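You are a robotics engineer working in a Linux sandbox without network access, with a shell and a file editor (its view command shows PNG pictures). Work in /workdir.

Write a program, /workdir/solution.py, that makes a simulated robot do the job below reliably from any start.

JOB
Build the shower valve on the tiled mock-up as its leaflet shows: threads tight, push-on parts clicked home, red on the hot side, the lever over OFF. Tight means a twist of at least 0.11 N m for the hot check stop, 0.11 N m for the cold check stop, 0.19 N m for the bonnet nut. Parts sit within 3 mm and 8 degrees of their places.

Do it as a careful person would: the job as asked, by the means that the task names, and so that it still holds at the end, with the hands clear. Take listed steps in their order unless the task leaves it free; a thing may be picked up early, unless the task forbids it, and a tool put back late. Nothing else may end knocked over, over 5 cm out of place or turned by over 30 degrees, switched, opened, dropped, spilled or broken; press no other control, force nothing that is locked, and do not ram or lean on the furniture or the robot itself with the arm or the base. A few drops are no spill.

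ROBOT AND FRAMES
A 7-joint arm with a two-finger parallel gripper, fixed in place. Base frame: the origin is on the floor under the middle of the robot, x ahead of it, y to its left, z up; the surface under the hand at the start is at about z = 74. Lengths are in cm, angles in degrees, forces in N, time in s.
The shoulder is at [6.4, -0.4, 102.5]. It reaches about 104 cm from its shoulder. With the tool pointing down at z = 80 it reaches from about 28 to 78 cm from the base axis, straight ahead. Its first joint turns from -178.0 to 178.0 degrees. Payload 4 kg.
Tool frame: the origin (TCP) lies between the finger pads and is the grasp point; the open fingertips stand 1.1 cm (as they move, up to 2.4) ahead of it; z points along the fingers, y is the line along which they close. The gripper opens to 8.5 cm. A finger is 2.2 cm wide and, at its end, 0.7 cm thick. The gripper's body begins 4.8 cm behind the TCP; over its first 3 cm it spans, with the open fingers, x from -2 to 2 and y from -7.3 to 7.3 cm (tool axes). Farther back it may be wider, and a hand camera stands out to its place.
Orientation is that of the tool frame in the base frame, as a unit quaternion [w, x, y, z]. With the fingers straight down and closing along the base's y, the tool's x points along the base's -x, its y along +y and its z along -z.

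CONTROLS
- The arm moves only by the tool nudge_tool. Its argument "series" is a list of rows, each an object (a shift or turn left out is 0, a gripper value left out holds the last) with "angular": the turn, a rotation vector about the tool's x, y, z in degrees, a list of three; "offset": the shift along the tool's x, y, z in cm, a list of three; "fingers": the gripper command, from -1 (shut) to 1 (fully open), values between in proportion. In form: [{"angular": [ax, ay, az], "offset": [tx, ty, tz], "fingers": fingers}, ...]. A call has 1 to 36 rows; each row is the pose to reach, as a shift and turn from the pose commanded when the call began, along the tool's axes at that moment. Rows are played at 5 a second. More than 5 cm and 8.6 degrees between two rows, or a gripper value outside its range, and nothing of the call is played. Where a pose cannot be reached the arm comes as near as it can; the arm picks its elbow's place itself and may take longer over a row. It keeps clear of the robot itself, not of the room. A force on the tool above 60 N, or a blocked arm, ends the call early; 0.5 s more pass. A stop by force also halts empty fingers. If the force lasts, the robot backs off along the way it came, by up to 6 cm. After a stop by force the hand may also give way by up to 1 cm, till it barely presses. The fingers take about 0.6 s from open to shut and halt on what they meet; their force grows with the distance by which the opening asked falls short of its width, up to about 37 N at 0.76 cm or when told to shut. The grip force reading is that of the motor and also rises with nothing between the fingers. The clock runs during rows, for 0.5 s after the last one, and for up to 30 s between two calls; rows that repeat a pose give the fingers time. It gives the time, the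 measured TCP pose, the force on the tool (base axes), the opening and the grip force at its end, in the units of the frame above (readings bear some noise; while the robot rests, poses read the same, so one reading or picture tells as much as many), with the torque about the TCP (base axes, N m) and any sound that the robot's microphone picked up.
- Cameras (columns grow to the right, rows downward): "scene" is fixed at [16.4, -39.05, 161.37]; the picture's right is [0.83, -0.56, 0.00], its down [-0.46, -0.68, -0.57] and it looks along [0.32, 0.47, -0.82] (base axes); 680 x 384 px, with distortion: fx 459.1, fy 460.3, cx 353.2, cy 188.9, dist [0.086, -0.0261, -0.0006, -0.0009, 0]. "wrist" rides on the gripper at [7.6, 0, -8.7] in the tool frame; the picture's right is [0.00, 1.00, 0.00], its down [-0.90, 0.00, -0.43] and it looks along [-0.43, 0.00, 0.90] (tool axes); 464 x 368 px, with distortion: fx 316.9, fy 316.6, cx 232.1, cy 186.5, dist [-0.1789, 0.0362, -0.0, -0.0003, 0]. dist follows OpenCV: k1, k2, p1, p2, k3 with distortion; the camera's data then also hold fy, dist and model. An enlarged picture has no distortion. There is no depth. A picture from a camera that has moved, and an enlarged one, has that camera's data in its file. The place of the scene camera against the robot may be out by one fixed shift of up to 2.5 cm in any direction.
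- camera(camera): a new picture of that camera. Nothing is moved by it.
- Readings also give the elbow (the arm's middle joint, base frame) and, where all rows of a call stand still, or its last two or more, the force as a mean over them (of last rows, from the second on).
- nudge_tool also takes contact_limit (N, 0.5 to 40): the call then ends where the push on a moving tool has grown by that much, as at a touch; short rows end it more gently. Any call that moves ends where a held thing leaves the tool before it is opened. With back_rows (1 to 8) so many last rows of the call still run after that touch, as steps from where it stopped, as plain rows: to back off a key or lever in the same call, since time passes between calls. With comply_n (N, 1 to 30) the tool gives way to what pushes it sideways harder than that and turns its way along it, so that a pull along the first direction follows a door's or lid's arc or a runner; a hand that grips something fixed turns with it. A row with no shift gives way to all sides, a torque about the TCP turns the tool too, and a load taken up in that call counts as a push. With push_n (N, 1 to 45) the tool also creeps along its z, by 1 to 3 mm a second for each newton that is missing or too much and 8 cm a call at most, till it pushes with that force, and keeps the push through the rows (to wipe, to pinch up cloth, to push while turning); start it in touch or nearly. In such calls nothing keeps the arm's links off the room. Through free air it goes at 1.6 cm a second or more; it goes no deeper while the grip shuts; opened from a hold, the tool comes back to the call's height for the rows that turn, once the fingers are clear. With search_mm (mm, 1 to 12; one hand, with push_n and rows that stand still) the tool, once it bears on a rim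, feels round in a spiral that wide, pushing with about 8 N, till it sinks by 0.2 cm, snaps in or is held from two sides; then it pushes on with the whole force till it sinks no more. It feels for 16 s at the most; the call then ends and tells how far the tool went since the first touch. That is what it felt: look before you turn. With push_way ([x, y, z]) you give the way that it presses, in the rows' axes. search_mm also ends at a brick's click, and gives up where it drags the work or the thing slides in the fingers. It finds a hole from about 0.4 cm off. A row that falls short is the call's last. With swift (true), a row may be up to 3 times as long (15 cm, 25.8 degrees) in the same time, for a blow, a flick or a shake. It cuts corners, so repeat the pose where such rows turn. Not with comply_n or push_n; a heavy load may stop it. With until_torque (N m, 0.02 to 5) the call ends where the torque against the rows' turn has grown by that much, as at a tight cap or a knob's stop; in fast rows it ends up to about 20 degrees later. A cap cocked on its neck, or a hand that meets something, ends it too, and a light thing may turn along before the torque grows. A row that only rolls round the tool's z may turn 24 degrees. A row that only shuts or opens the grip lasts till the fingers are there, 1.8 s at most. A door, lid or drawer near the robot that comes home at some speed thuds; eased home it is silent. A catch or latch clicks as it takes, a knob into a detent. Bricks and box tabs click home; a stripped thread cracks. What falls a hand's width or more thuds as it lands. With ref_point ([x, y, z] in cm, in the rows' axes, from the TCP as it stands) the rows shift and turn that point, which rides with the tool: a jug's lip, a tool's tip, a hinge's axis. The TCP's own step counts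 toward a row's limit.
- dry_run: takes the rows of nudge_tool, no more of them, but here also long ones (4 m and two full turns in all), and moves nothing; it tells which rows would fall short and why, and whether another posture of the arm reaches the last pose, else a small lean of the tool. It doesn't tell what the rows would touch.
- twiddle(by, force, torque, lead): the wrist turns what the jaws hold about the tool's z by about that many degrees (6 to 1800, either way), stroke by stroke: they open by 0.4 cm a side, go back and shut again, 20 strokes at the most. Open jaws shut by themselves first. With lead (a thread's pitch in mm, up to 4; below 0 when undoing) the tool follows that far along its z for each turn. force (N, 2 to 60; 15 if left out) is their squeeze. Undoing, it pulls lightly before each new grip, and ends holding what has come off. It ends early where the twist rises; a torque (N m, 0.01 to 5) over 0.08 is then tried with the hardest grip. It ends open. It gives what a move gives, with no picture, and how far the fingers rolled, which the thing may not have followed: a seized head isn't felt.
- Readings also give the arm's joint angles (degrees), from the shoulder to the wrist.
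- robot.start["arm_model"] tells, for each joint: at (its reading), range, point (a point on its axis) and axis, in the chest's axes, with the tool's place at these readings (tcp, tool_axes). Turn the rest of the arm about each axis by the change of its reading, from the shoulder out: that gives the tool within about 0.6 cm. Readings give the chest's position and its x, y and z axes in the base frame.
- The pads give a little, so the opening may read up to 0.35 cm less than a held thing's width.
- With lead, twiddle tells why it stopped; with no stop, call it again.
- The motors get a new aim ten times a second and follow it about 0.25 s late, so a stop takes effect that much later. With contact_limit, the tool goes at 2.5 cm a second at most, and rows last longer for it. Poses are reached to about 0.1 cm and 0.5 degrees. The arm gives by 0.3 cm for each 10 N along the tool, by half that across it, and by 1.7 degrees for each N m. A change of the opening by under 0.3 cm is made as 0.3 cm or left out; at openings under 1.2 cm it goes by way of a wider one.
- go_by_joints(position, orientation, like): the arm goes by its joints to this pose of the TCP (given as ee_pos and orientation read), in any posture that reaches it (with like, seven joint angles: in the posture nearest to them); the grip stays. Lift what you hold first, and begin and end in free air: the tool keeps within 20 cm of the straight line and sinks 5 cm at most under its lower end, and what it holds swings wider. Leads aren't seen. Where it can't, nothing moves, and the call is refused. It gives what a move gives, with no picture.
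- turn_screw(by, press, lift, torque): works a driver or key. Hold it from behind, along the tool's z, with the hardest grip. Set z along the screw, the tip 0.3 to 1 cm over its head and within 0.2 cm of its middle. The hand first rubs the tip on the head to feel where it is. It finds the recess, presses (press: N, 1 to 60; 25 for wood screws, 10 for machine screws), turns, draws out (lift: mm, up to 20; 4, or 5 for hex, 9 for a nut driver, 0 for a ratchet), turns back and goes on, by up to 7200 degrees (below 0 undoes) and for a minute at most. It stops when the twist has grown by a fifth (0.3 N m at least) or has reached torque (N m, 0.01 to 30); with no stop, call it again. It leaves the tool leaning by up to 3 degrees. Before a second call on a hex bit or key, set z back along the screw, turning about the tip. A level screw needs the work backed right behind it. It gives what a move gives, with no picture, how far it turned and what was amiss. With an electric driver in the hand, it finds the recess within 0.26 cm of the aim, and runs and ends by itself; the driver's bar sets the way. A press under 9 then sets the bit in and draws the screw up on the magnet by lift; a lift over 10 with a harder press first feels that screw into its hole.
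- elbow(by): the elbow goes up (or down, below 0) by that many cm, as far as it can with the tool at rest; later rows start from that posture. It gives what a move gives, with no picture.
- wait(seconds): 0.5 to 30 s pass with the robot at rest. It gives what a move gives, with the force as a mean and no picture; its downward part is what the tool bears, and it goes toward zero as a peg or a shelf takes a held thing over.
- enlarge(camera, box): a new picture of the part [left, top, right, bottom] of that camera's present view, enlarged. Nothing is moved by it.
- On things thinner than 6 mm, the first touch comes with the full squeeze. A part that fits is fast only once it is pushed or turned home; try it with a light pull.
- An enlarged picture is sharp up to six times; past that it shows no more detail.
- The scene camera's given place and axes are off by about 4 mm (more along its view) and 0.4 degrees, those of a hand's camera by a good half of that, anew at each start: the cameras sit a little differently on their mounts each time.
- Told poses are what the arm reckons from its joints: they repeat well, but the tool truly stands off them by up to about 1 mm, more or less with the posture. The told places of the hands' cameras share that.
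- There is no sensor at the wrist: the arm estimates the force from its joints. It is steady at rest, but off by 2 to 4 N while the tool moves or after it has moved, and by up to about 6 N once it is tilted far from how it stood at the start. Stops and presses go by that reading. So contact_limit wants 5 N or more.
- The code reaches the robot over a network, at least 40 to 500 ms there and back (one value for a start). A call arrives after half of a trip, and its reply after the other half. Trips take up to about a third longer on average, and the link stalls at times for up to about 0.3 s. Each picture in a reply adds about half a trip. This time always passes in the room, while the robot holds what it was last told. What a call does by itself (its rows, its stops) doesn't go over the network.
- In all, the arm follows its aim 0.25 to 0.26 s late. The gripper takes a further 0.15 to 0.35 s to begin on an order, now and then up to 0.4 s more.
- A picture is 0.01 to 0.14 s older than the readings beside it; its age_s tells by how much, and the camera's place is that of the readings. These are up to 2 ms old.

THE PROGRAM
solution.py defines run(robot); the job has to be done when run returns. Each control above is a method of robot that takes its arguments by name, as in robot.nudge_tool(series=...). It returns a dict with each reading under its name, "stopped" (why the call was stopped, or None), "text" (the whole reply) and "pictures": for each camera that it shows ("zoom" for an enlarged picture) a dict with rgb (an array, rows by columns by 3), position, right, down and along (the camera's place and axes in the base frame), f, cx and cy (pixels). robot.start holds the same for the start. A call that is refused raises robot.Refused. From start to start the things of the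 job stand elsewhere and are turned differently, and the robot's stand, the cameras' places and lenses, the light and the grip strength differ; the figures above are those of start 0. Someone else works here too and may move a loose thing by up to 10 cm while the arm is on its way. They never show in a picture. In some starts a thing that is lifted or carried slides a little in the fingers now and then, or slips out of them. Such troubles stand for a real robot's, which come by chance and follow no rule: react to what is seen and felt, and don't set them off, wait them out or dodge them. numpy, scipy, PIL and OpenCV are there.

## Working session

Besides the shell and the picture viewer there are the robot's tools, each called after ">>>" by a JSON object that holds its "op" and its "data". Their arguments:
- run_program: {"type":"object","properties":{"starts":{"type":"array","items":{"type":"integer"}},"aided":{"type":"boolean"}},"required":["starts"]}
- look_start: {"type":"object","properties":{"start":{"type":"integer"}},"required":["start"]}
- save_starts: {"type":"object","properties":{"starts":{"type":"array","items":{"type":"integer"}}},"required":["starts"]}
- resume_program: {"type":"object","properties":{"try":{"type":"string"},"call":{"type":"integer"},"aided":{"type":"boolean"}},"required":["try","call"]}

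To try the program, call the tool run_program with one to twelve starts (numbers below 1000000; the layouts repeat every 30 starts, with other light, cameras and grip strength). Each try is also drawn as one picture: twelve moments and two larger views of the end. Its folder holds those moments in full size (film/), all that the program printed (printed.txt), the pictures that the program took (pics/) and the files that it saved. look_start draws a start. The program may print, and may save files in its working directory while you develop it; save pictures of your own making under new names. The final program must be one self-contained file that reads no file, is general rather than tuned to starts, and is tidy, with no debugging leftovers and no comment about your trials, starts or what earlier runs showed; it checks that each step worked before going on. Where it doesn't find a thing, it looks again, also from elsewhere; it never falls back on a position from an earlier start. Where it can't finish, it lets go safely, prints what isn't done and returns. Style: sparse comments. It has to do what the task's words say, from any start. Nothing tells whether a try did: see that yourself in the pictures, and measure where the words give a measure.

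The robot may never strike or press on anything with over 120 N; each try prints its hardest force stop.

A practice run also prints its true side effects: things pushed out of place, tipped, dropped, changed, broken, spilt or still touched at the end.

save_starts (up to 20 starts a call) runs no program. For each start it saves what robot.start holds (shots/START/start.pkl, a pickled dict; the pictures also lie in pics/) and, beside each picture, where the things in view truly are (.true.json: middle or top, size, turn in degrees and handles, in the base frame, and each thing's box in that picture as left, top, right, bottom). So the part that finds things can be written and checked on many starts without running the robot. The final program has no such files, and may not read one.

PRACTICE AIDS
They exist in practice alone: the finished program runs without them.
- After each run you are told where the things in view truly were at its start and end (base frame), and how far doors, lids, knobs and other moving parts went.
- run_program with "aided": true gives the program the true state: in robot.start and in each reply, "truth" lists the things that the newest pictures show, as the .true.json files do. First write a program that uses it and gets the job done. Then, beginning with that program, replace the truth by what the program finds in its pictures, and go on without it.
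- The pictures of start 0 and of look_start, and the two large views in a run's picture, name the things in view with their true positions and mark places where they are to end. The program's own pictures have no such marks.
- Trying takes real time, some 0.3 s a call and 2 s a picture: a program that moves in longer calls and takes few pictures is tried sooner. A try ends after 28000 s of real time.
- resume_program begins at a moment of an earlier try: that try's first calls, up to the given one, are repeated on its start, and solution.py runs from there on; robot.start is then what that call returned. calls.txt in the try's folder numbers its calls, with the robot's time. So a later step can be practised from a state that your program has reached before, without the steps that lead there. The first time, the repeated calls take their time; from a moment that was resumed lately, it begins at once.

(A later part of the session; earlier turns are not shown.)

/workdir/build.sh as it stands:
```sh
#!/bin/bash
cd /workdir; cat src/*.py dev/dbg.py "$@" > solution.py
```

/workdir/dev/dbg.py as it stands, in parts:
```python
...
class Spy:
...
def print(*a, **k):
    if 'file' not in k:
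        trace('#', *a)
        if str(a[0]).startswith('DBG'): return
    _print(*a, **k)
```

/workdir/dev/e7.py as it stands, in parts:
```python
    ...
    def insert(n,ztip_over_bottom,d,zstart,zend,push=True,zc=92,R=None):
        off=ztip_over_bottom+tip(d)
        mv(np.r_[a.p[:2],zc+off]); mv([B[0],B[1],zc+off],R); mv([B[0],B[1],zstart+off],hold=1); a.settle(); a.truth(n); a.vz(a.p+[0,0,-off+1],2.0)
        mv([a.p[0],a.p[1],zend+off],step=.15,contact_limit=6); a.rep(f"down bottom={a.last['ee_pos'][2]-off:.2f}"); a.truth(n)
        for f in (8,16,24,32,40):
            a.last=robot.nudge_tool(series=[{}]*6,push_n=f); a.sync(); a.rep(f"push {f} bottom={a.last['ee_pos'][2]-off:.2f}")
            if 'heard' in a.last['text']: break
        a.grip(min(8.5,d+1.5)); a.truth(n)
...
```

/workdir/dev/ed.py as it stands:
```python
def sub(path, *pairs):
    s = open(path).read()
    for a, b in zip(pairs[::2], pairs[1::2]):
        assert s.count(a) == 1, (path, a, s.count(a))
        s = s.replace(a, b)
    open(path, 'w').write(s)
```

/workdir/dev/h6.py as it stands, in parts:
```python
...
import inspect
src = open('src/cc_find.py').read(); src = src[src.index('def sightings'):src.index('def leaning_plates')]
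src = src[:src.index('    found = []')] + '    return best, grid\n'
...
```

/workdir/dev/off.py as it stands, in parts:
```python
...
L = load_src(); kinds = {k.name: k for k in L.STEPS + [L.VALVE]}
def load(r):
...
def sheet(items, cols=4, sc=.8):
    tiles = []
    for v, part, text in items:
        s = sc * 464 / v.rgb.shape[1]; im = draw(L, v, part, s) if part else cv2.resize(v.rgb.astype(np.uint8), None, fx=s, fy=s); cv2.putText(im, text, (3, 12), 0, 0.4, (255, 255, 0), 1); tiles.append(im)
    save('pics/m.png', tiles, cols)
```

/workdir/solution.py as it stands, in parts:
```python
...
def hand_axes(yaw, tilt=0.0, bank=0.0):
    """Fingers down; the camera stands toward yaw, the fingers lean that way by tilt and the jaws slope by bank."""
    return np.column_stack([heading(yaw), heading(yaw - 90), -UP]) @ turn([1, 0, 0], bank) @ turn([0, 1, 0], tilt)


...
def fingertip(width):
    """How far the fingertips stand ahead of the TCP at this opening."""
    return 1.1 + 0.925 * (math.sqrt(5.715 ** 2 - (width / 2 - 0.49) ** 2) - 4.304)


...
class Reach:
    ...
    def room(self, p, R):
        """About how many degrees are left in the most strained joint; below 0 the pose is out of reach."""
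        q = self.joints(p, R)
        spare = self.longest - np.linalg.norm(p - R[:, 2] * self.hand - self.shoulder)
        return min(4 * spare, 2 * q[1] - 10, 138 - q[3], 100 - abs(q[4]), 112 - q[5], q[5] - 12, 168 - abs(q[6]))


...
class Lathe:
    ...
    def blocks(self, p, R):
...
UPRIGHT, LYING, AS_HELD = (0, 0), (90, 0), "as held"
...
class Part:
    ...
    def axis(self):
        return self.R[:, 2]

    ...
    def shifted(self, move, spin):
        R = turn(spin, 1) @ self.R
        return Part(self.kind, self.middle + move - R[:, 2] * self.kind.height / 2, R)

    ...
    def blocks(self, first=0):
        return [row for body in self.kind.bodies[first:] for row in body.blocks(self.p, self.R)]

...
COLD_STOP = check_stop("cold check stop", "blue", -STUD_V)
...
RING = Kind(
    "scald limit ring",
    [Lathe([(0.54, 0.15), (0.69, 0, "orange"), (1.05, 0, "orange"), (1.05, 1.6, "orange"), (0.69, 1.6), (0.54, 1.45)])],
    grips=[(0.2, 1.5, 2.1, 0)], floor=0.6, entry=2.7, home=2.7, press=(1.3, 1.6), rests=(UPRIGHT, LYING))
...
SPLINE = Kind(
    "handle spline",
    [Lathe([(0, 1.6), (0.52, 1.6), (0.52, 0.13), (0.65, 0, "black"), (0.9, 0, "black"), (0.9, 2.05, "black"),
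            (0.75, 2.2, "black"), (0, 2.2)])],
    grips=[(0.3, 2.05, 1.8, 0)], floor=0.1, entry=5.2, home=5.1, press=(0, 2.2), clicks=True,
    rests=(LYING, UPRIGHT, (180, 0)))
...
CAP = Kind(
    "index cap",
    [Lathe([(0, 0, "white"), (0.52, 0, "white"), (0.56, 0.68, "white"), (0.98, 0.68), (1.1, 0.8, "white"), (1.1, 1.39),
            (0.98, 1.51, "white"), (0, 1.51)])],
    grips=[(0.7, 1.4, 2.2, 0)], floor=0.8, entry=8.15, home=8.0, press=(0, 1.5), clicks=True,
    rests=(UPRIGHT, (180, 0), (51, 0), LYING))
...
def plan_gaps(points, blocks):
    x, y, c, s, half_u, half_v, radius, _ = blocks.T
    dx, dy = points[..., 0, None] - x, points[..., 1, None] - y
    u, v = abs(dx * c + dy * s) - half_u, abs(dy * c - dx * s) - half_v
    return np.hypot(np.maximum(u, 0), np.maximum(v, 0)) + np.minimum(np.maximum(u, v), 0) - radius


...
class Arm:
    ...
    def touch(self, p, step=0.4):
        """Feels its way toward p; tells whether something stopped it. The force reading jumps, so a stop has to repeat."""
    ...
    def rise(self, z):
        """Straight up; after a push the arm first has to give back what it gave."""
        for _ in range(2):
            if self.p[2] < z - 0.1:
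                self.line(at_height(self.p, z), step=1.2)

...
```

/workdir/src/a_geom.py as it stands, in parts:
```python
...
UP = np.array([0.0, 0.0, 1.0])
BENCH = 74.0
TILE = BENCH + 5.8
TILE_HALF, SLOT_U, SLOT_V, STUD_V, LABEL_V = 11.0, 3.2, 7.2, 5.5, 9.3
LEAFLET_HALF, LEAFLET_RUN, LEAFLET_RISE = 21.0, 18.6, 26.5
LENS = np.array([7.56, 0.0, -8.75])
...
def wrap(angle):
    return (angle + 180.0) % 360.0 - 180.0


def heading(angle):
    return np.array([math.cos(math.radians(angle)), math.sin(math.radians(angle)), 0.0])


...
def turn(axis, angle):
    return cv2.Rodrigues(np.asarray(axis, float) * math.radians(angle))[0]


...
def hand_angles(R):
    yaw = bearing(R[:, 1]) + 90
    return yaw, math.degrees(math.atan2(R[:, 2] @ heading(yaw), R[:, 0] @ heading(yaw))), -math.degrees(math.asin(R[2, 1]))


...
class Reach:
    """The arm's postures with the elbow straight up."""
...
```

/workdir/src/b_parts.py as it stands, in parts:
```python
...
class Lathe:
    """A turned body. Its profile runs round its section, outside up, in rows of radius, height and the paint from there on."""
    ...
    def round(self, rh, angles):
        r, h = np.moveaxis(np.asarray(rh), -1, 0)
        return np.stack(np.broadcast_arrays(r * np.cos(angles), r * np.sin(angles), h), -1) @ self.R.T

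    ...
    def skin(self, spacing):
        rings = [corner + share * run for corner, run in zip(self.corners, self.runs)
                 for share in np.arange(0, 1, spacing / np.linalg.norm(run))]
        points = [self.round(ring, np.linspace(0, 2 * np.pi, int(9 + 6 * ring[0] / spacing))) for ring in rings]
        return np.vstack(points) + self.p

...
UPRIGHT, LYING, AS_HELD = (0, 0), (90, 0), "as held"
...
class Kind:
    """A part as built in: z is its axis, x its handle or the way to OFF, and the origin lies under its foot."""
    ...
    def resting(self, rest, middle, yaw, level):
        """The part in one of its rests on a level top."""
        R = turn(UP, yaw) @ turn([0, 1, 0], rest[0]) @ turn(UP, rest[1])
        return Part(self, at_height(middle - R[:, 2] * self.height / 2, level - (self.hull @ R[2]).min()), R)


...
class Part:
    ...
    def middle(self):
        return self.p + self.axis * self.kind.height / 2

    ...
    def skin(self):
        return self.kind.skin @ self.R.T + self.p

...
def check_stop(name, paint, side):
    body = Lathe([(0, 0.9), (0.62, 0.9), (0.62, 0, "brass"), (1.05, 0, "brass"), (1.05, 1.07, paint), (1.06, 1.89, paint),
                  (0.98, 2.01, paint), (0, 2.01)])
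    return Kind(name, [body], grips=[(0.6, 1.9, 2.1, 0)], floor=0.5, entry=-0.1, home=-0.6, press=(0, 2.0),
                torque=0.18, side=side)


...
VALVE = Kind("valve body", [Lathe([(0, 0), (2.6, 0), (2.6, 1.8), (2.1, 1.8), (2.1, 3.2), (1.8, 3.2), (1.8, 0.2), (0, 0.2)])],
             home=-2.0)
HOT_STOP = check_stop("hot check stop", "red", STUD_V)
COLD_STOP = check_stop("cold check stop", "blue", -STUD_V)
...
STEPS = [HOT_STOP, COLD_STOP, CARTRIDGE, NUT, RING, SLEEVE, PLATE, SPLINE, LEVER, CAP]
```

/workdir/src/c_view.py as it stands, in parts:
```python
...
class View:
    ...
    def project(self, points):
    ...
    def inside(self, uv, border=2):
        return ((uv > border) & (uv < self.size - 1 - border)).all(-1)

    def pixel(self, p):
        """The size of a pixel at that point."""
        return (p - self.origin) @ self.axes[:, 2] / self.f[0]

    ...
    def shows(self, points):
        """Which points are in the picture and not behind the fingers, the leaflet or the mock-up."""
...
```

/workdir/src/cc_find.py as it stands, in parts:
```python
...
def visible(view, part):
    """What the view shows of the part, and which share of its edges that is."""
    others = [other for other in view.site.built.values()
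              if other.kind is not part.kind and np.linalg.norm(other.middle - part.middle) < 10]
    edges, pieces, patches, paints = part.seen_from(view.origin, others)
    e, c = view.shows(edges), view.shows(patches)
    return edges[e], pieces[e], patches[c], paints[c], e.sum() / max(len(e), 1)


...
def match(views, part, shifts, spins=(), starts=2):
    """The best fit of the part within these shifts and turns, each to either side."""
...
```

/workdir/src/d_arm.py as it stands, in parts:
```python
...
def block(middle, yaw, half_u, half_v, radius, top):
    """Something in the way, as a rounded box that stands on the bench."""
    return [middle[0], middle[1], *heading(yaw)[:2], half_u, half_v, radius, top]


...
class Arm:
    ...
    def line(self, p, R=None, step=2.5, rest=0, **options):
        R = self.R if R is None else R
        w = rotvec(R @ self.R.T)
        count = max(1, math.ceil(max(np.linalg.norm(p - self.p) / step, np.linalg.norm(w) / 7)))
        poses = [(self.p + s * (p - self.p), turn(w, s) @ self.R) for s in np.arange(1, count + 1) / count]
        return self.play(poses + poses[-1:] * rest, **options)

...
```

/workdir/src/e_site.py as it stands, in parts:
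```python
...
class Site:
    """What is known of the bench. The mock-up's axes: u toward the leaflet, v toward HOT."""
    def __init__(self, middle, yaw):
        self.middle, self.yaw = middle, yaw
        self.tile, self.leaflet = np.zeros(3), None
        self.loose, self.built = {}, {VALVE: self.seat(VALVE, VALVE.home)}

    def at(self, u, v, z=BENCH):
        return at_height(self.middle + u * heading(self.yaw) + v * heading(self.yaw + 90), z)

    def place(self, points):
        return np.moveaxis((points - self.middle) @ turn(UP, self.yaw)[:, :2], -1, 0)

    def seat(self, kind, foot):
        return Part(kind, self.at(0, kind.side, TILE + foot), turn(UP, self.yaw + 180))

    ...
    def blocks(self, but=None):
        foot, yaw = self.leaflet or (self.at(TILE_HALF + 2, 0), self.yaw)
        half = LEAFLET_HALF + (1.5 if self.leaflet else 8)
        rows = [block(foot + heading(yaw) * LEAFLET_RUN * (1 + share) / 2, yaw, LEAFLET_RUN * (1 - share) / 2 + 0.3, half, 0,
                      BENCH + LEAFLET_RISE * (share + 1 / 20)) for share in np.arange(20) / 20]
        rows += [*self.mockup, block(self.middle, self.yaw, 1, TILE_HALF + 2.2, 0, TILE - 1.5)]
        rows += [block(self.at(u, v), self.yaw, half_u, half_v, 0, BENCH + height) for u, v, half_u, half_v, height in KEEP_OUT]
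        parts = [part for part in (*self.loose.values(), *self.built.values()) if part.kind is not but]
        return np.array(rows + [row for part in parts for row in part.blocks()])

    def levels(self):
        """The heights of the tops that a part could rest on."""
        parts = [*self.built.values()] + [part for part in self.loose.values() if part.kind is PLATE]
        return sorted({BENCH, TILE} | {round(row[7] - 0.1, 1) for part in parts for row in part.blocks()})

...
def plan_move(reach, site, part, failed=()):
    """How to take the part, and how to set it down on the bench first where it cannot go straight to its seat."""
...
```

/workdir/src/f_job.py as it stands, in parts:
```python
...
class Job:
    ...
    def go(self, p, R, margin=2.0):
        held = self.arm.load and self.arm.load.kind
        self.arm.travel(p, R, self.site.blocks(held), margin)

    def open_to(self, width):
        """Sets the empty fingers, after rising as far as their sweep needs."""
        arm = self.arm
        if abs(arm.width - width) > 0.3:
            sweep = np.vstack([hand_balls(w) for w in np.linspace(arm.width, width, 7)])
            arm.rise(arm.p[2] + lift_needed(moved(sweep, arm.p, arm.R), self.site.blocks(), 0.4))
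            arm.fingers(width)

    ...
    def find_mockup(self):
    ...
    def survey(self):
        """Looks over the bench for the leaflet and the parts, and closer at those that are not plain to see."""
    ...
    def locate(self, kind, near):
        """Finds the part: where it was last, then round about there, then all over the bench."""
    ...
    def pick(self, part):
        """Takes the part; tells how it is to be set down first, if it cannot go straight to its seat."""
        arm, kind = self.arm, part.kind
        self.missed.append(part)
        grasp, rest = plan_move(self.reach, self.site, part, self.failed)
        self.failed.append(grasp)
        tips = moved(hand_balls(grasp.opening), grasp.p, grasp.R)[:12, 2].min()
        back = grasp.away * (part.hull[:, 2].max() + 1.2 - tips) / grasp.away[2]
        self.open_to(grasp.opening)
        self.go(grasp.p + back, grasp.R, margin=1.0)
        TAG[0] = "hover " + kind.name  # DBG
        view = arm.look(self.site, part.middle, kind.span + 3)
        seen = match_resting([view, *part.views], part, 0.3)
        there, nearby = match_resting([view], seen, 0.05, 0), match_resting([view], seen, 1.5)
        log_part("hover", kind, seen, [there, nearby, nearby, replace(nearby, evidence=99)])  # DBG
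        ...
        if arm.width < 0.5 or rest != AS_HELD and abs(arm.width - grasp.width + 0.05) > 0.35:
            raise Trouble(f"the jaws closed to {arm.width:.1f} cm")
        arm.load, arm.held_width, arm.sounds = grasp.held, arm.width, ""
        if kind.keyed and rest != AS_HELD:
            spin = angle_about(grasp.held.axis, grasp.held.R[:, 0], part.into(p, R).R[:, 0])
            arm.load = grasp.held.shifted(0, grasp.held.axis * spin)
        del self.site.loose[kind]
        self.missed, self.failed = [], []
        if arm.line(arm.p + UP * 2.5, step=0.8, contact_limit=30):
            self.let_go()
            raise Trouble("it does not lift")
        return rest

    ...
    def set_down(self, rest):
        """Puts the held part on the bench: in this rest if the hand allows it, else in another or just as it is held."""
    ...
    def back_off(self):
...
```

View /workdir/pics/m.png

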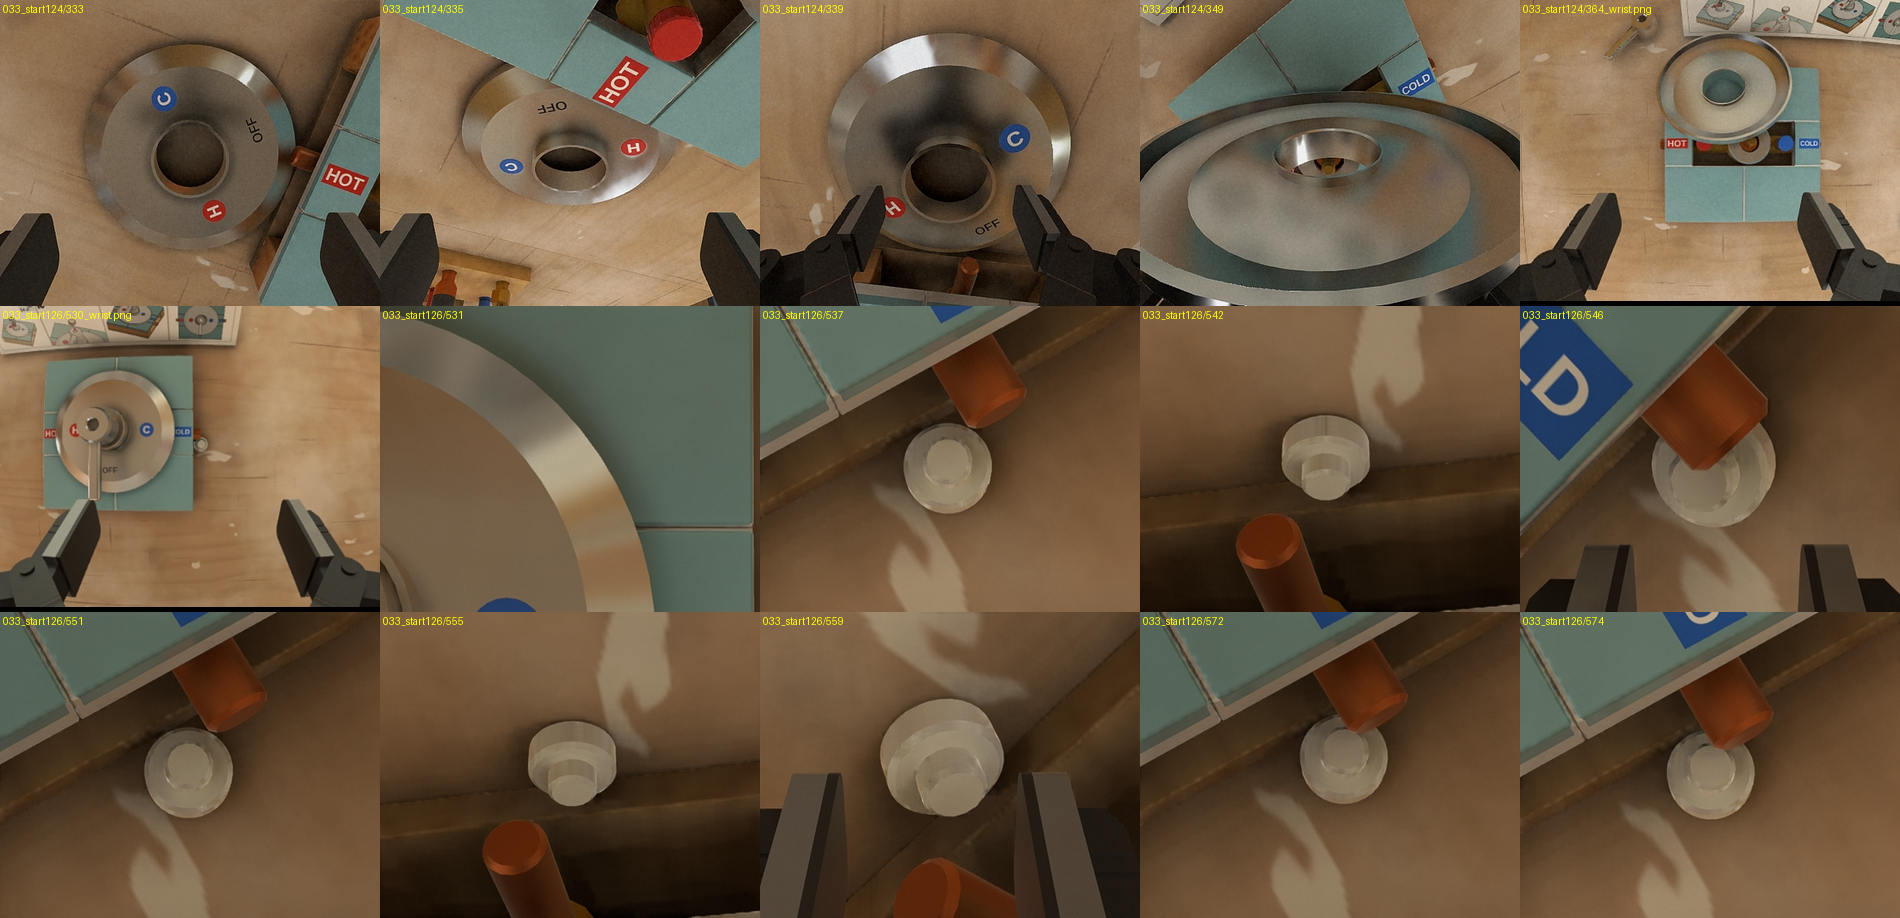

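```bash
cd /workdir; cp dev/final_v2.py solution.py; cat dev/sv.py dev/data.py | head -70; for r in runs/0[12]*_start4 runs/0[12]*_start34 runs/0[12]*_start64; do [ -f $r/trace.txt ] || continue; echo $r; sed -n '/== trim plate/,/== handle/p' $r/trace.txt | grep -A4 "contact_limit': 30" | cut -c1-250 | head -5; done
```

```text
# sv.py cols scale run:view[,view..] ...   (+ for overlay of the logged fit)
import sys; sys.path.insert(0,'/workdir/dev')
from tr import *
def fits(r):
    out = []
    try:
        with open(r + '/fits.pkl', 'rb') as f:
            while True: out.append(pickle.load(f))
    except (EOFError, FileNotFoundError): return out
if __name__ == '__main__':
    L = load_src(); tiles = []; kinds = {k.name: k for k in L.STEPS}
    for a in sys.argv[3:]:
        r, ids = a.split(':'); r = 'runs/' + r; recs = records(r); F = fits(r)
        for i in ids.split(','):
            over = i.endswith('+'); i = int(i.strip('+')); v = view_of(L, recs[i]); sc = float(sys.argv[2]) * 464 / v.rgb.shape[1]
            im = cv2.resize(v.rgb.astype(np.uint8), None, fx=sc, fy=sc, interpolation=cv2.INTER_AREA if sc < 1 else cv2.INTER_CUBIC)
            if over:
                for f in [f for f in F if f[0] == i][-1:]:
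                    part = L.Part(kinds[f[2]], f[3], f[4])
                    if f[1] == 'held': part = part.out_of(*v.tool)
                    draw(L, v, part, sc, im)
            cv2.putText(im, f'{i} {recs[i]["tag"]}', (3, 12), 0, 0.4, (255, 255, 0), 1); tiles.append(im)
    save('pics/m.png', tiles, int(sys.argv[1]))
import pickle, glob, sys, os, numpy as np, cv2
def load_src(extra=()):
    import types
    code = ''.join(open(f).read() for f in sorted(glob.glob(os.environ.get('SRC', '/workdir/src') + '/*.py')) + list(extra))
    m = types.ModuleType('lib_all'); sys.modules['lib_all'] = m
    exec(compile(code, 'lib_all', 'exec'), m.__dict__)
    return m
def records(folder):
    out = []
    with open(os.path.join(folder, 'views.pkl'), 'rb') as f:
        while True:
            try: out.append(pickle.load(f))
            except EOFError: return out
def view_of(L, rec):
    pic = dict(rec['picture']); pic['rgb'] = cv2.imdecode(rec['png'], cv2.IMREAD_UNCHANGED)
    v = L.View(pic).mount(rec['shift'], rec['error']); v.reading = rec['reading']; v.opening = rec['opening']; v.rec = rec
    return v
def save(name, tiles, cols):
    h = max(t.shape[0] for t in tiles); w = max(t.shape[1] for t in tiles)
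    rows = -(-len(tiles) // cols); im = np.zeros((rows * h, cols * w, 3), np.uint8)
    for i, t in enumerate(tiles):
        if t.ndim == 2: t = np.dstack([t] * 3)
        im[i // cols * h:i // cols * h + t.shape[0], i % cols * w:i % cols * w + t.shape[1]] = t
    cv2.imwrite(name, im[..., ::-1])
runs/012_start4
runs/021_start4
  842.0 nudge 4 {'contact_limit': 30} [57.05, 27.49, 80.61] [69.8, 0.1, 0.3] F [1.1, 0.6, -4.2] w 5.76 j [20, 51, -16, 74, 15, 56, 31] 
  845.0 nudge 11  [59.4, 18.69, 91.6] [9.8, -0.2, -0.1] F [0.5, -0.5, -1.8] w 5.8 j [18, 41, -2, 71, 2, 68, -11] 
  848.0 nudge 11  [60.06, 7.99, 91.53] [-63.3, 0.0, -0.7] F [0.9, -0.5, -4.5] w 5.76 j [17, 39, 16, 76, -10, 67, -64] 
  view 56 held trim plate
* held trim plate 0.02/-27.4 d [0.17 0.06 0.18] w [ 0.  -1.1 10.4] 0.22/-0.1 d [0.75 0.02 0.27] w [ 0.5 35.6  1.6] at [60.2   7.9  88.96] | true ([60.5, 7.4, 88.9], -114.0, 35)
runs/025_start34
  2643.8 nudge 4 {'contact_limit': 30} [57.0, 27.5, 80.58] [90.2, 0.2, 0.2] F [-2.0, 0.9, -3.9] w 5.76 j [25, 50, -6, 75, 5, 55, 59] 
  2645.9 nudge 7  [58.43, 22.61, 87.63] [57.1, -0.1, 0.1] F [0.9, 0.4, -0.3] w 7.04 j [24, 44, 2, 73, -2, 63, 35] 
# DBG forced drop trim plate 5 of 11 [58.4 22.6 87.6]
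# trim plate: forced drop
  2647.3 nudge 4  [58.45, 22.59, 91.62] [57.0, -0.1, 0.1] F [1.3, 2.0, 0.4] w 7.04 j [25, 41, 3, 70, -2, 69, 36] 
runs/027_start64
  783.7 nudge 4 {'contact_limit': 30} [56.87, 27.82, 80.54] [40.2, 0.3, 0.8] F [-1.0, 5.7, -6.3] w 5.83 j [24, 50, -8, 75, 6, 55, 8] 
  786.8 nudge 11  [59.75, 21.53, 92.32] [-7.9, 2.3, 3.4] F [-1.1, 0.8, 0.6] w 0.13 j [22, 40, 3, 72, -4, 64, -26] ['stopped in row 10: the held thing left the tool; the commanded pose is now the measured one']
# trim plate: the part slipped out of the fingers
  788.4 nudge 4  [59.78, 21.48, 96.48] [-7.8, 2.4, 3.3] F [0.3, 1.4, -1.2] w 0.0 j [22, 38, 3, 68, -4, 71, -27] 
  790.1 nudge 1  [59.78, 21.48, 96.43] [-7.9, 2.3, 3.1] F [0.2, 1.3, -1.2] w 8.48 j [22, 38, 3, 68, -4, 71, -27] 
```

```bash
cd /workdir; cat dev/p5.py | head -60; cat dev/drop.py; ls shots | tr '\n' ' '
```

```text
# every kind x rest on the open bench: moves needed to reach the seat
from off import *
import time
s = int(sys.argv[1]); rng = np.random.default_rng(int(sys.argv[2])); names = sys.argv[3:]
run = {0:'023_start0',1:'023_start1',7:'023_start7',16:'023_start16'}[s]
views, F = load(run); site0 = views[20].site
reach = L.Reach(pickle.load(open(f'shots/{s}/start.pkl', 'rb')))
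for i, k in enumerate(L.STEPS):
    if names and not any(n in k.name for n in names): continue
    for rest in k.rests:
      for trial in range(2):
        site = L.Site(site0.middle, site0.yaw); site.leaflet = site0.leaflet
        for kk in L.STEPS[:i]: site.built[kk] = site.seat(kk, kk.home)
        while True:
            spot = site.at(rng.uniform(-28, 8), rng.uniform(-36, 30))
            if L.plan_gaps(spot, site.blocks()).min() > k.span / 2 + 3 and 33 < reach.radius(spot) < 75: break
        part = k.resting(rest, spot, rng.uniform(0, 360), 74.); out = []; t0 = time.time()
        for move in range(4):
            site.loose[k] = part
            try: g, r = L.plan_move(reach, site, part)
            except L.Trouble as e: out.append('FAIL'); break
            a = L.hand_angles(g.R)
            if r == L.AS_HELD: out.append('AWKWARD'); break
            class A: load, held_width, p = g.held, g.width, g.p
            job = L.Job.__new__(L.Job); job.arm, job.reach, job.site = A, reach, site
            goal = job.goal(r)
            if goal is None: out.append('NOGOAL'); break
            p2, R2 = L.hand_for(g.held, goal); low = L.moved(L.hand_balls(g.width), p2, R2)[:12, 2].min() - goal.hull[:, 2].min()
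            out.append(f'w{g.width} t{a[1]:.0f}b{a[2]:.0f}>{L.hand_angles(R2)[1]:.0f} {r} low {low:.2f}')
            if r is None: break
            part = k.resting(r, goal.middle, L.bearing(goal.axis) if r[0] % 180 else L.bearing(goal.R[:, 0]), 74.)
        print(k.name, rest, f'r{reach.radius(spot):.0f}', ' | '.join(out), f'{time.time() - t0:.0f}s', flush=True)

# practice only: opens the fingers once in the first carry of each part
DROP = {"done": set(), "rng": None}
_play = Arm.play
def play(self, poses, **options):
    k = self.load and self.load.kind
    if k and not options and len(poses) > 8 and k not in DROP["done"] and k in DROP_KINDS:
        DROP["done"].add(k)
        rng = DROP["rng"] = DROP["rng"] or np.random.default_rng(int(abs(self.robot.start["ee_pos"][0] * 1000 + self.robot.start["ee_pos"][1] * 7919)) + SEED)
        n = min(len(poses), 36); at = int(rng.integers(3, max(4, n - 2))); f = min((self.held_width + 1.2) / 4.25 - 1, 1)
        rows = [{"offset": (self.R.T @ (p - self.p)).tolist(), "angular": rotvec(self.R.T @ R).tolist(), **({"fingers": f} if i >= at - 2 else {})} for i, (p, R) in enumerate(poses[:min(at + 2, n)])]
        self.load = None
        self.call("nudge_tool", series=rows); self.p, self.R = self.measured()
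        print("DBG forced drop", k.name, at, "of", len(poses), self.p.round(1))
        raise Dropped("forced drop")
    return _play(self, poses, **options)
Arm.play = play
_install = Job.install
def install(self, kind):
    try: _install(self, kind)
    except GiveUp as e:
        print("FAILED", e)
        if kind not in (HOT_STOP, COLD_STOP, RING, SLEEVE, PLATE): raise
Job.install = install
DROP_KINDS, SEED = STEPS, 6
0 1 10 11 12 13 14 15 16 17 18 19 2 3 4 5 6 7 8 9 
```

```bash
cd /workdir; cat dev/off.py; cat > dev/pipe.py <<'E'
from off import *
views, F = load('021_start4')
print([(i, v.rec['tag']) for i, v in enumerate(views) if v.rec['tag'] and ('plate' in v.rec['tag'] or 'calib' in v.rec['tag'])])
E
PYTHONPATH=dev python3 dev/pipe.py; sed -n 1,25p dev/tr.py
```

```text
import sys; sys.path.insert(0,'/workdir/dev')
from sv import *
import functools
np.set_printoptions(precision=2, suppress=True, linewidth=200)
L = load_src(); kinds = {k.name: k for k in L.STEPS + [L.VALVE]}
def load(r):
    r = 'runs/' + r; recs = records(r); mid, yaw, shift, error = pickle.load(open(r + '/mock.pkl', 'rb'))[:4]
    import re
    m = re.search(r'DBG leaflet \S+ \[ *(\S+) +(\S+) +\S+ *\] (\S+)', open(r + '/trace.txt').read()); leaflet = None
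    if m: ly = float(m[3]) + 90; leaflet = (np.array([float(m[1]), float(m[2]), 74]) - L.heading(ly) * 9.65, ly)
    @functools.lru_cache(24)
    def make(i):
        rec = recs[i]; v = view_of(L, rec); v.site = L.Site(mid, yaw); v.site.tile = rec['tile']; v.tag = rec['tag'] or ''; v.site.leaflet = leaflet if i > 14 else None
        for key in ('built', 'loose'):
            for n, (p, R) in (rec.get(key) or {}).items(): getattr(v.site, key)[kinds[n]] = L.Part(kinds[n], p, R)
        return v
    class Views:
        rec = recs
        def __len__(s): return len(recs)
        def __getitem__(s, i): return [make(j) for j in range(*i.indices(len(recs)))] if isinstance(i, slice) else make(range(len(recs))[i])
    views = Views()
    return views, [(i, what, L.Part(kinds[n], p, R, s)) for i, what, n, p, R, s in fits(r)]
RUNS = ['015_start0', '015_start1', '015_start11', '015_start2', '016_start0', '016_start1', '016_start2', '017_start0', '017_start1']
def sheet(items, cols=4, sc=.8):
    tiles = []
    for v, part, text in items:
        s = sc * 464 / v.rgb.shape[1]; im = draw(L, v, part, s) if part else cv2.resize(v.rgb.astype(np.uint8), None, fx=s, fy=s); cv2.putText(im, text, (3, 12), 0, 0.4, (255, 255, 0), 1); tiles.append(im)
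    save('pics/m.png', tiles, cols)
from data import *
NAMES = {'hot check stop': 'HOT_STOP', 'cold check stop': 'COLD_STOP', 'mixer cartridge': 'CARTRIDGE', 'bonnet nut': 'NUT', 'scald limit ring': 'RING', 'chrome sleeve': 'SLEEVE', 'shower trim plate': 'PLATE', 'handle spline': 'SPLINE', 'shower lever': 'LEVER', 'index cap': 'CAP'}
def true_part(L, th):
    k = getattr(L, NAMES[th['name']]); c = np.array(th['centre'], float)
    rest = (90, 0) if th['tilt'] > 45 else (0, 0); yaw = th['yaw']
    if k is L.LEVER: yaw -= 90; c = c - 3.25 * L.heading(yaw)
    if k is L.PLATE: yaw -= 90
    return k.resting(rest, c, yaw, 74.0)
def draw(L, v, part, scale=1, im=None, col=(0,255,0)):
    if im is None: im = cv2.resize(v.rgb.astype(np.uint8), None, fx=scale, fy=scale, interpolation=cv2.INTER_CUBIC)
    e, t, pp, pa = part.seen_from(v.origin)
    for x, y in (v.project(e) + .5) * scale - .5: cv2.circle(im, (int(round(x*4)), int(round(y*4))), 4, col, -1, cv2.LINE_AA, 2)
    return im
def load_run(L, r):
    recs = records(r); mid, yaw, shift, error = pickle.load(open(r + '/mock.pkl', 'rb'))[:4]
    views = []
    for x in recs:
        x['shift'], x['error'] = shift, error
        v = view_of(L, x); v.mockup = np.array([L.block(mid, yaw, 11, 11, 0, L.TILE)]); v.tag = x['tag'] or ''; views.append(v)
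    cal = [v for v in views if v.tag == 'calib'][0]
    pts = mid + np.array([[a, b, 0] for a in (-7, 7) for b in (-7, -3, 3, 7)]) @ L.turn(L.UP, yaw).T
    tile = np.median(L.sample(cal.log, cal.project(pts)), 0)
    truth = {}
    for v in views:
        v.tile = tileTraceback (most recent call last):
  File "/workdir/dev/pipe.py", line 1, in <module>
    from off import *
  File "/workdir/dev/off.py", line 2, in <module>
    from sv import *
  File "/workdir/dev/sv.py", line 3, in <module>
    from tr import *
  File "/workdir/dev/tr.py", line 1, in <module>
    from data import *
  File "/workdir/dev/data.py", line 1, in <module>
    import pickle, glob, sys, os, numpy as np, cv2
ModuleNotFoundError: No module named 'cv2'
```

```bash
cd /workdir; cat > dev/pipe.py <<'E'
from off import *
items = []; rows = []
for run in ['031_start20', '031_start27', '032_start22', '032_start28', '032_start13', '027_start64']:
    views, F = load(run)
    for i in range(6, len(views)):
        rec = views.rec[i]
        if rec['held'] or not rec['tag'] or not rec['tag'].startswith(('calib', 'inspect', 'hover', 'survey')): continue
        v = views[i]; s = v.site
        for side in (1, -1):
            tip = s.at(0, side * 12.4, 77.8)
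            u, w = s.place(v.origin)
            if v.inside(v.project(tip), 25) and side * w > 13 and v.pixel(tip) < 0.06 and v.shows(tip[None])[0]:
                rows.append((run, i, side, round(float(v.pixel(tip)), 3), round(float(u)), round(float(w)), round(float(v.origin[2]))))
print(len(rows), rows)
E
python3 dev/pipe.py
```

```text
10 [('031_start20', 8, -1, 0.048, 1, -15, 93), ('031_start27', 8, -1, 0.048, 1, -15, 93), ('032_start22', 8, -1, 0.048, 1, -15, 93), ('032_start22', 16, -1, 0.02, -6, -28, 88), ('032_start22', 41, 1, 0.056, -5, 23, 104), ('032_start22', 46, -1, 0.019, -5, -18, 94), ('032_start22', 47, -1, 0.021, -6, -28, 88), ('032_start28', 8, -1, 0.048, 1, -15, 93), ('032_start13', 8, -1, 0.047, 1, -15, 93), ('027_start64', 8, -1, 0.048, 1, -16, 93)]
```

```bash
cd /workdir; cat > dev/pipe2.py <<'E'
from off import *
views, F = load('032_start22'); vs = [views[i] for i in (8, 16, 46, 47)]; s = vs[0].site
for v in vs: v.site.built = {}
def stub(r, end, z, length=1.5):
    k = L.Kind('pipe', [L.Lathe([(0, 0), (r, 0), (r, length - 0.1), (r - 0.1, length), (0, length)])], rests=(L.LYING,))
    return L.Part(k, s.at(0, -(end - length), z), L.turn(L.UP, s.yaw - 90) @ L.turn([0, 1, 0], 90))
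best = []
for r in (0.6, 0.65, 0.7, 0.75, 0.8, 0.85):
    f = L.match(vs, stub(r, 12.3, 77.5), np.array([L.heading(s.yaw) * 0.2, L.heading(s.yaw + 90) * 0.8, L.UP * 1.2]), starts=4)
    print(r, round(f.score, 2), s.place(f.p + f.axis * 1.5), f.p[2].round(2)); best.append(f)
f = max(best, key=lambda f: f.score)
sheet([(v, f, '') for v in vs], 4, 1.0)
E
python3 dev/pipe2.py
```

```text
0.6 0.29 [  0.12 -12.19] 76.62
0.65 0.34 [ -0.14 -12.65] 76.94
0.7 0.37 [ -0.17 -12.66] 77.04
0.75 0.48 [ -0.02 -12.15] 76.68
0.8 0.49 [ -0.01 -12.1 ] 76.66
0.85 0.41 [ -0.11 -12.24] 76.84
```

View /workdir/pics/m.png

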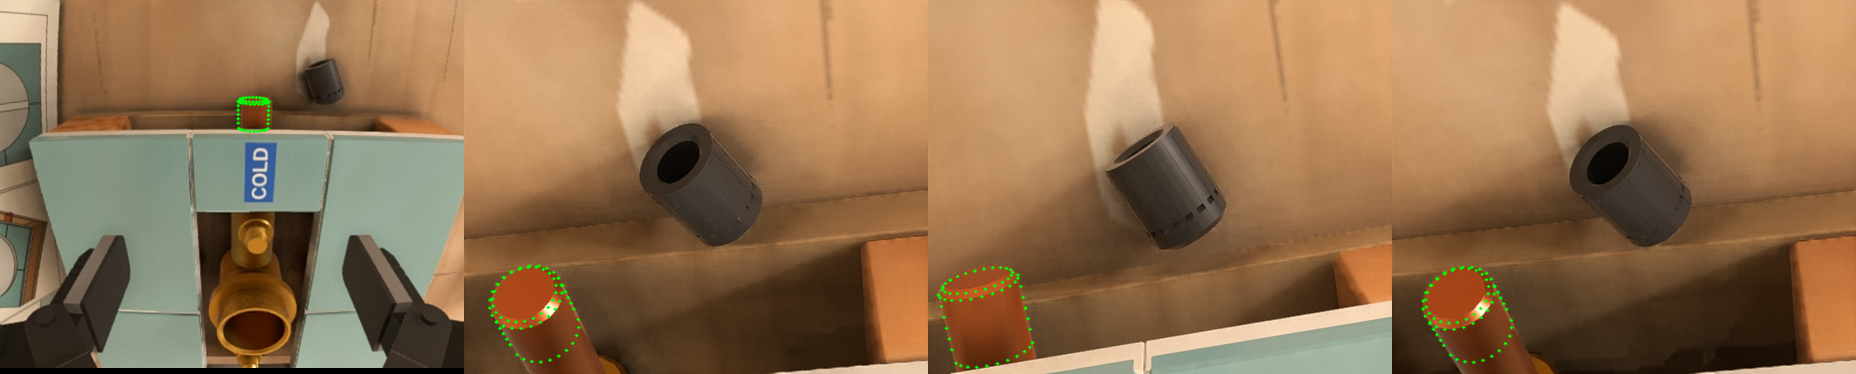

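```bash
cd /workdir; cp -r src dev/src_v2; python3 - <<'E'
import sys; sys.path.insert(0, "dev")
from ed import sub
sub("src/a_geom.py", "LEAFLET_HALF, LEAFLET_RUN", "PIPE_END, PIPE_Z = TILE_HALF + 1.1, BENCH + 2.7\nLEAFLET_HALF, LEAFLET_RUN")
sub("src/b_parts.py", 'HOT_STOP = check_stop(', 'PIPE = Kind("pipe end", [Lathe([(0, 0), (0.8, 0), (0.8, 3), (0, 3)])])\nHOT_STOP = check_stop(')
sub("src/e_site.py", """{VALVE: self.seat(VALVE, VALVE.home)}
""", """{VALVE: self.seat(VALVE, VALVE.home)}
        self.pipes = [PIPE.resting(LYING, self.at(0, side * (PIPE_END - PIPE.height / 2)), yaw + 90, PIPE_Z - PIPE.radius)
                      for side in (1, -1)]
""")
sub("src/e_site.py", """        rows += [*self.mockup, block(self.middle, self.yaw, 1, TILE_HALF + 2.2, 0, TILE - 1.5)]
""", """        rows += [*self.mockup]
""")
sub("src/e_site.py", "(*self.loose.values(), *self.built.values()) if part.kind is not but]", "(*self.pipes, *self.loose.values(), *self.built.values()) if part.kind is not but]")
sub("src/e_site.py", """    def levels(self):""", """    def way_out(self, part):
        \"\"\"The level shift that takes a part from under a pipe's end or an open side of the mock-up.\"\"\"
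        u, v = abs(self.place(part.skin[part.skin[:, 2] < PIPE_Z]))
        depths = np.where(u < PIPE.radius + 0.6, PIPE_END + 0.6, TILE_HALF + 0.2) - v
        return heading(self.yaw + 90) * np.sign(self.place(part.middle)[1]) * depths[u < TILE_HALF - 2].max(initial=0)

    def levels(self):""")
sub("src/cc_find.py", "for other in view.site.built.values()", "for other in (*view.site.pipes, *view.site.built.values())")
sub("src/f_job.py", """        if arm.line(arm.p + UP * 2.5, step=0.8, contact_limit=30):
""", """        out = self.site.way_out(part)
        print("DBG out", out.round(2))
        caught = out.any() and arm.line(arm.p + out + UP * 0.2, step=0.5, contact_limit=30)
        if caught or arm.line(arm.p + UP * 2.5, step=0.8, contact_limit=30):
""")
E
cat > dev/p6.py <<'E'
# planner near the pipe ends
from off import *
import time
s = int(sys.argv[1]); run = {0:'023_start0',3:'032_start3', 22: '032_start22'}[s]
views, F = load(run); site0 = views[20].site
reach = L.Reach(pickle.load(open(f'shots/{min(s, 6)}/start.pkl', 'rb')))
rng = np.random.default_rng(1)
for k, rest in [(L.CAP, (180, 0)), (L.CAP, (51, 0)), (L.RING, L.LYING), (L.RING, L.UPRIGHT), (L.SPLINE, L.LYING)]:
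    out = []
    for u in (-3, -2, -1, 0, 1, 2, 3):
        site = L.Site(site0.middle, site0.yaw); site.leaflet = site0.leaflet
        for kk in L.STEPS[:L.STEPS.index(k)]: site.built[kk] = site.seat(kk, kk.home)
        yaw = rng.uniform(0, 360); part = k.resting(rest, site.at(u, -13), yaw, 74.)
        v = -13 + (-11.05 - site.place(part.hull)[1].max())
        while True:
            part = k.resting(rest, site.at(u, v), yaw, 74.); uu, vv = site.place(part.skin)
            if not ((np.hypot(uu, part.skin[:, 2] - 76.7) < 0.8) & (vv > -12.1)).any(): break
            v -= 0.1
        site.loose[k] = part
        try:
            g, r = L.plan_move(reach, site, part); a = L.hand_angles(g.R)
            out.append(f"{u}:{'AWK' if r == L.AS_HELD else 'ok'} w{g.width:.1f} y{L.wrap(a[0] - site.yaw):.0f} t{a[1]:.0f} x{g.held.middle[0]:.1f}" + (f" o{np.linalg.norm(site.way_out(part)):.1f}" if hasattr(site, 'way_out') else ''))
        except L.Trouble: out.append(f'{u}:FAIL')
    print(k.name, rest, ' | '.join(out), flush=True)
E
(SRC=/workdir/dev/src_v2 timeout 450 python3 dev/p6.py 22 > /tmp/old.txt 2>&1 &) ; timeout 450 python3 dev/p6.py 22; echo OLD; sleep 20; cat /tmp/old.txt
```

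```text
index cap (180, 0) -3:AWK w2.0 y75 t9 x1.3 o0.2 | -2:AWK w2.2 y75 t9 x1.0 o1.4 | -1:AWK w1.9 y75 t9 x1.3 o1.7 | 0:AWK w2.2 y-90 t-9 x-0.7 o1.6 | 1:AWK w2.0 y-75 t-9 x-1.3 o1.7 | 2:AWK w2.0 y-75 t-9 x-1.3 o1.4 | 3:AWK w2.0 y-75 t-9 x-1.3 o0.2
index cap (51, 0) -3:AWK w1.8 y75 t16 x0.7 o0.2 | -2:AWK w2.2 y75 t9 x1.4 o1.4 | -1:AWK w2.1 y75 t16 x0.9 o1.7 | 0:AWK w2.2 y-90 t-9 x-0.5 o0.9 | 1:AWK w1.9 y-90 t-4 x-1.7 o1.7 | 2:AWK w2.1 y-75 t-9 x-1.3 o1.5 | 3:AWK w2.0 y-75 t-16 x-1.1 o0.2
scald limit ring (90, 0) -3:ok w1.6 y64 t32 x0.6 o0.1 | -2:AWK w2.5 y75 t4 x1.0 o0.9 | -1:AWK w2.1 y-90 t-9 x-1.6 o1.6 | 0:AWK w2.0 y-90 t-9 x-0.1 o1.2 | 1:ok w2.1 y-62 t-16 x-0.6 o1.0 | 2:AWK w2.5 y-75 t-16 x-1.0 o0.9 | 3:AWK w2.6 y-75 t-16 x-0.8 o0.1
scald limit ring (0, 0) -3:AWK w2.1 y75 t16 x1.0 o0.1 | -2:AWK w2.1 y75 t16 x1.0 o1.4 | -1:AWK w1.9 y75 t16 x1.3 o1.7 | 0:ok w2.1 y85 t16 x0.6 o1.7 | 1:AWK w1.9 y-75 t-9 x-1.4 o1.7 | 2:AWK w2.1 y-75 t-16 x-1.0 o1.4 | 3:AWK w2.1 y-75 t-16 x-1.0 o0.2
handle spline (90, 0) -3:ok w1.8 y103 t62 x-0.8 o0.1 | -2:AWK w2.4 y75 t16 x1.1 o1.4 | -1:AWK w1.9 y60 t16 x1.4 o1.6 | 0:AWK w1.9 y90 t16 x0.4 o1.6 | 1:AWK w1.8 y-90 t-4 x-1.8 o1.6 | 2:AWK w2.5 y-75 t-16 x-0.8 o1.3 | 3:ok w1.8 y-94 t-32 x-0.7 o0.1
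OLD
index cap (180, 0) -3:AWK w1.4 y60 t4 x1.2 | -2:AWK w0.7 y45 t9 x1.2 | -1:FAIL | 0:AWK w2.2 y-90 t-9 x-0.7 | 1:FAIL | 2:AWK w0.6 y-45 t-16 x-1.1 | 3:AWK w1.4 y-60 t-4 x-1.2
index cap (51, 0) -3:AWK w1.5 y75 t16 x1.3 | -2:FAIL | -1:FAIL | 0:AWK w2.2 y-60 t-9 x-1.4 | 1:FAIL | 2:AWK w1.6 y-45 t-0 x-1.5 | 3:AWK w1.5 y-75 t-9 x-1.7
scald limit ring (90, 0) -3:ok w1.6 y64 t32 x0.6 | -2:AWK w2.1 y60 t-0 x1.3 | -1:FAIL | 0:AWK w1.7 y90 t16 x1.6 | 1:AWK w2.1 y-60 t-9 x-1.7 | 2:AWK w2.0 y-45 t-4 x-1.6 | 3:AWK w2.1 y-45 t-4 x-1.7
```

```bash
cd /workdir; head -20 dev/r1.py; grep -l "resume\|RESUME" dev/*.py; grep -n "" runs/033_start126/calls.txt | sed -n '478,500p' | cut -d: -f2 | tr '\n' ';'; cat runs/033_start126/pics/530_wrist.json; python3 - <<'E'
import re
L=[l.split() for l in open('/workdir/runs/033_start126/calls.txt')]
print([ (l[0], l[1]) for l in L if l[3]=='camera' and 430<int(l[0])<560])
E
```

```text
from off import *
def offline_arm(s, p, R, width=8.5):
    start = pickle.load(open(f'shots/{s}/start.pkl', 'rb'))
    class Rb: pass
    rb = Rb(); rb.start = start; arm = L.Arm(rb)
    arm.p, arm.R = np.array(p), R; arm.reply = dict(start, gripper_width=width); arm.reply['joint angles'] = arm.reach.joints(arm.p, arm.R).tolist()
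    return arm
if __name__ == '__main__':
    views, F = load('022_start10'); i = 38; site = views[i].site; part = [f for f in F if f[0] == i][-1][2]; site.loose[part.kind] = part
    arm = offline_arm(10, [45.85, -5.34, 83.84], L.hand_axes(260, -24.1, .3))
    grasp, rest = L.plan_move(arm.reach, site, part)
    tips = L.moved(L.hand_balls(grasp.opening), grasp.p, grasp.R)[:12, 2].min()
    back = grasp.away * (part.hull[:, 2].max() + 1.2 - tips) / grasp.away[2]
    goal = grasp.p + back, grasp.R
    print(goal[0], np.round(L.hand_angles(goal[1])), rest, arm.reach.joints(*goal), arm.reach.room(*goal), site.middle)
    room = arm.reach.room
    def spy(p, R):
        r = room(p, R); print(p, np.round(L.hand_angles(R)), arm.reach.joints(p, R).round(), round(r, 1)); return r
    arm.reach.room = spy
    arm.route((arm.p, arm.R), goal, site.blocks(), 1.0)
478 1155.8 s enlarge;479 1157.4 s nudge_tool;480 1158.8 s nudge_tool;481 1159.8 s nudge_tool;482 1161.0 s nudge_tool;483 1162.6 s nudge_tool;484 1164.7 s nudge_tool;485 1166.1 s nudge_tool;486 1167.7 s nudge_tool;487 1169.7 s nudge_tool;488 1169.8 s camera;489 1183.6 s enlarge;490 1184.1 s enlarge;491 1184.6 s enlarge;492 1184.9 s enlarge;493 1188.4 s nudge_tool;494 1190.4 s elbow;495 1190.5 s enlarge;496 1196.2 s nudge_tool;497 1198.1 s elbow;498 1201.1 s nudge_tool;499 1201.2 s enlarge;500 1211.0 s nudge_tool;{"position": [41.5, -44.9, 116.11], "right": [-0.7072, -0.707, 0.0019], "down": [-0.707, 0.7072, -0.0009], "along": [-0.0006, -0.0019, -1.0], "f": 316.9, "cx": 232.1, "cy": 186.5, "fy": 316.6, "dist": [-0.1789, 0.0362, -0.0, -0.0003, 0], "model": "radial", "age_s": 0.023}[('488', '1169.8'), ('533', '1290.7'), ('559', '1387.6')]
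```

```bash
cd /workdir; cat > dev/corner.py <<'E'

# practice only: pushes small parts against the mock-up by the pipe and fetches them
def run(robot):
    robot = Spy(robot); job = Job(robot); arm = job.arm
    job.find_mockup(); job.survey(); site = job.site
    rng = np.random.default_rng(int(abs(robot.start["ee_pos"][0] * 1000 + robot.start["ee_pos"][1] * 7919)) + CORNER_SEED)
    for kind in [CAP, RING, SPLINE, COLD_STOP, CAP, RING]:
        try:
            places = [(u, s) for u in rng.uniform(-3, 3, 4) for s in (-1, 1)]
            places = [(u, s) for u, s in places if min(plan_gaps(site.at(u, s * v), np.array([r for p in site.loose.values() if p.kind is not kind for r in p.blocks()])).min() for v in (13, 16, 19)) > 4]
            if not places: print("no room", kind.name); continue
            u, s = places[0]
            job.pick(job.locate(kind, site.middle))
            rest = kind.rests[int(rng.integers(len(kind.rests)))]
            site.free_spots = lambda *a: [site.at(u, s * 16)]
            try: job.set_down(rest if rest[0] < 100 else kind.lying)
            finally: del site.free_spots
            part = job.locate(kind, site.middle); u, v = site.place(part.middle)
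            if abs(u) > 4 or not 13 < abs(v) < 18: print("rolled away", kind.name); continue
            job.open_to(0.3)
            R = min((hand_axes(site.yaw + a) for a in (90, -90)), key=lambda R: -job.reach.room(site.at(u, v, 77), R))
            p = site.at(u, v + s * 3, BENCH + 0.3 + fingertip(0.3))
            job.go(p + 3 * UP, R); arm.line(p, step=1)
            arm.touch(site.at(u, s * (TILE_HALF + 2 * kind.radius + 1.15), p[2]), step=0.3)
            arm.line(arm.p + heading(site.yaw + 90) * s, step=0.5); arm.rise(84)
            site.loose[kind] = part.shifted(site.at(u, s * 12.2, part.middle[2]) - part.middle, np.zeros(3))
        except Trouble as trouble:
            print("setup", kind.name, trouble); job.back_off()
            if arm.load is not None: job.set_down(UPRIGHT)
            continue
        print("DBG == fetch", kind.name, arm.reply["time_s"]); notes = []
        for n in range(8):
            try:
                part = job.locate(kind, site.middle)
                notes.append("at %.1f %.1f tip %.0f" % (*site.place(part.middle), math.degrees(math.acos(np.clip(part.axis[2], -1, 1)))))
                job.set_down(job.pick(part) or UPRIGHT); notes.append("GOT"); break
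            except Trouble as trouble:
                notes.append(str(trouble)[:26]); job.back_off()
                if arm.load is not None: job.set_down(UPRIGHT)
            except GiveUp as e:
                notes.append("LOST"); break
        print(kind.name, "|".join(notes))
        if notes[-1] != "GOT": break
CORNER_SEED = 1
E
sed -i 's/^        tips = moved(hand_balls(grasp.opening), grasp.p, grasp.R)\[:12, 2\].min()/        print("DBG grasp", rest, grasp.p.round(2), np.round(hand_angles(grasp.R)), round(grasp.width, 2), grasp.held.middle.round(2))\n&/' src/f_job.py; ./build.sh dev/corner.py; python3 -m py_compile solution.py
```

```text
(no output)
```

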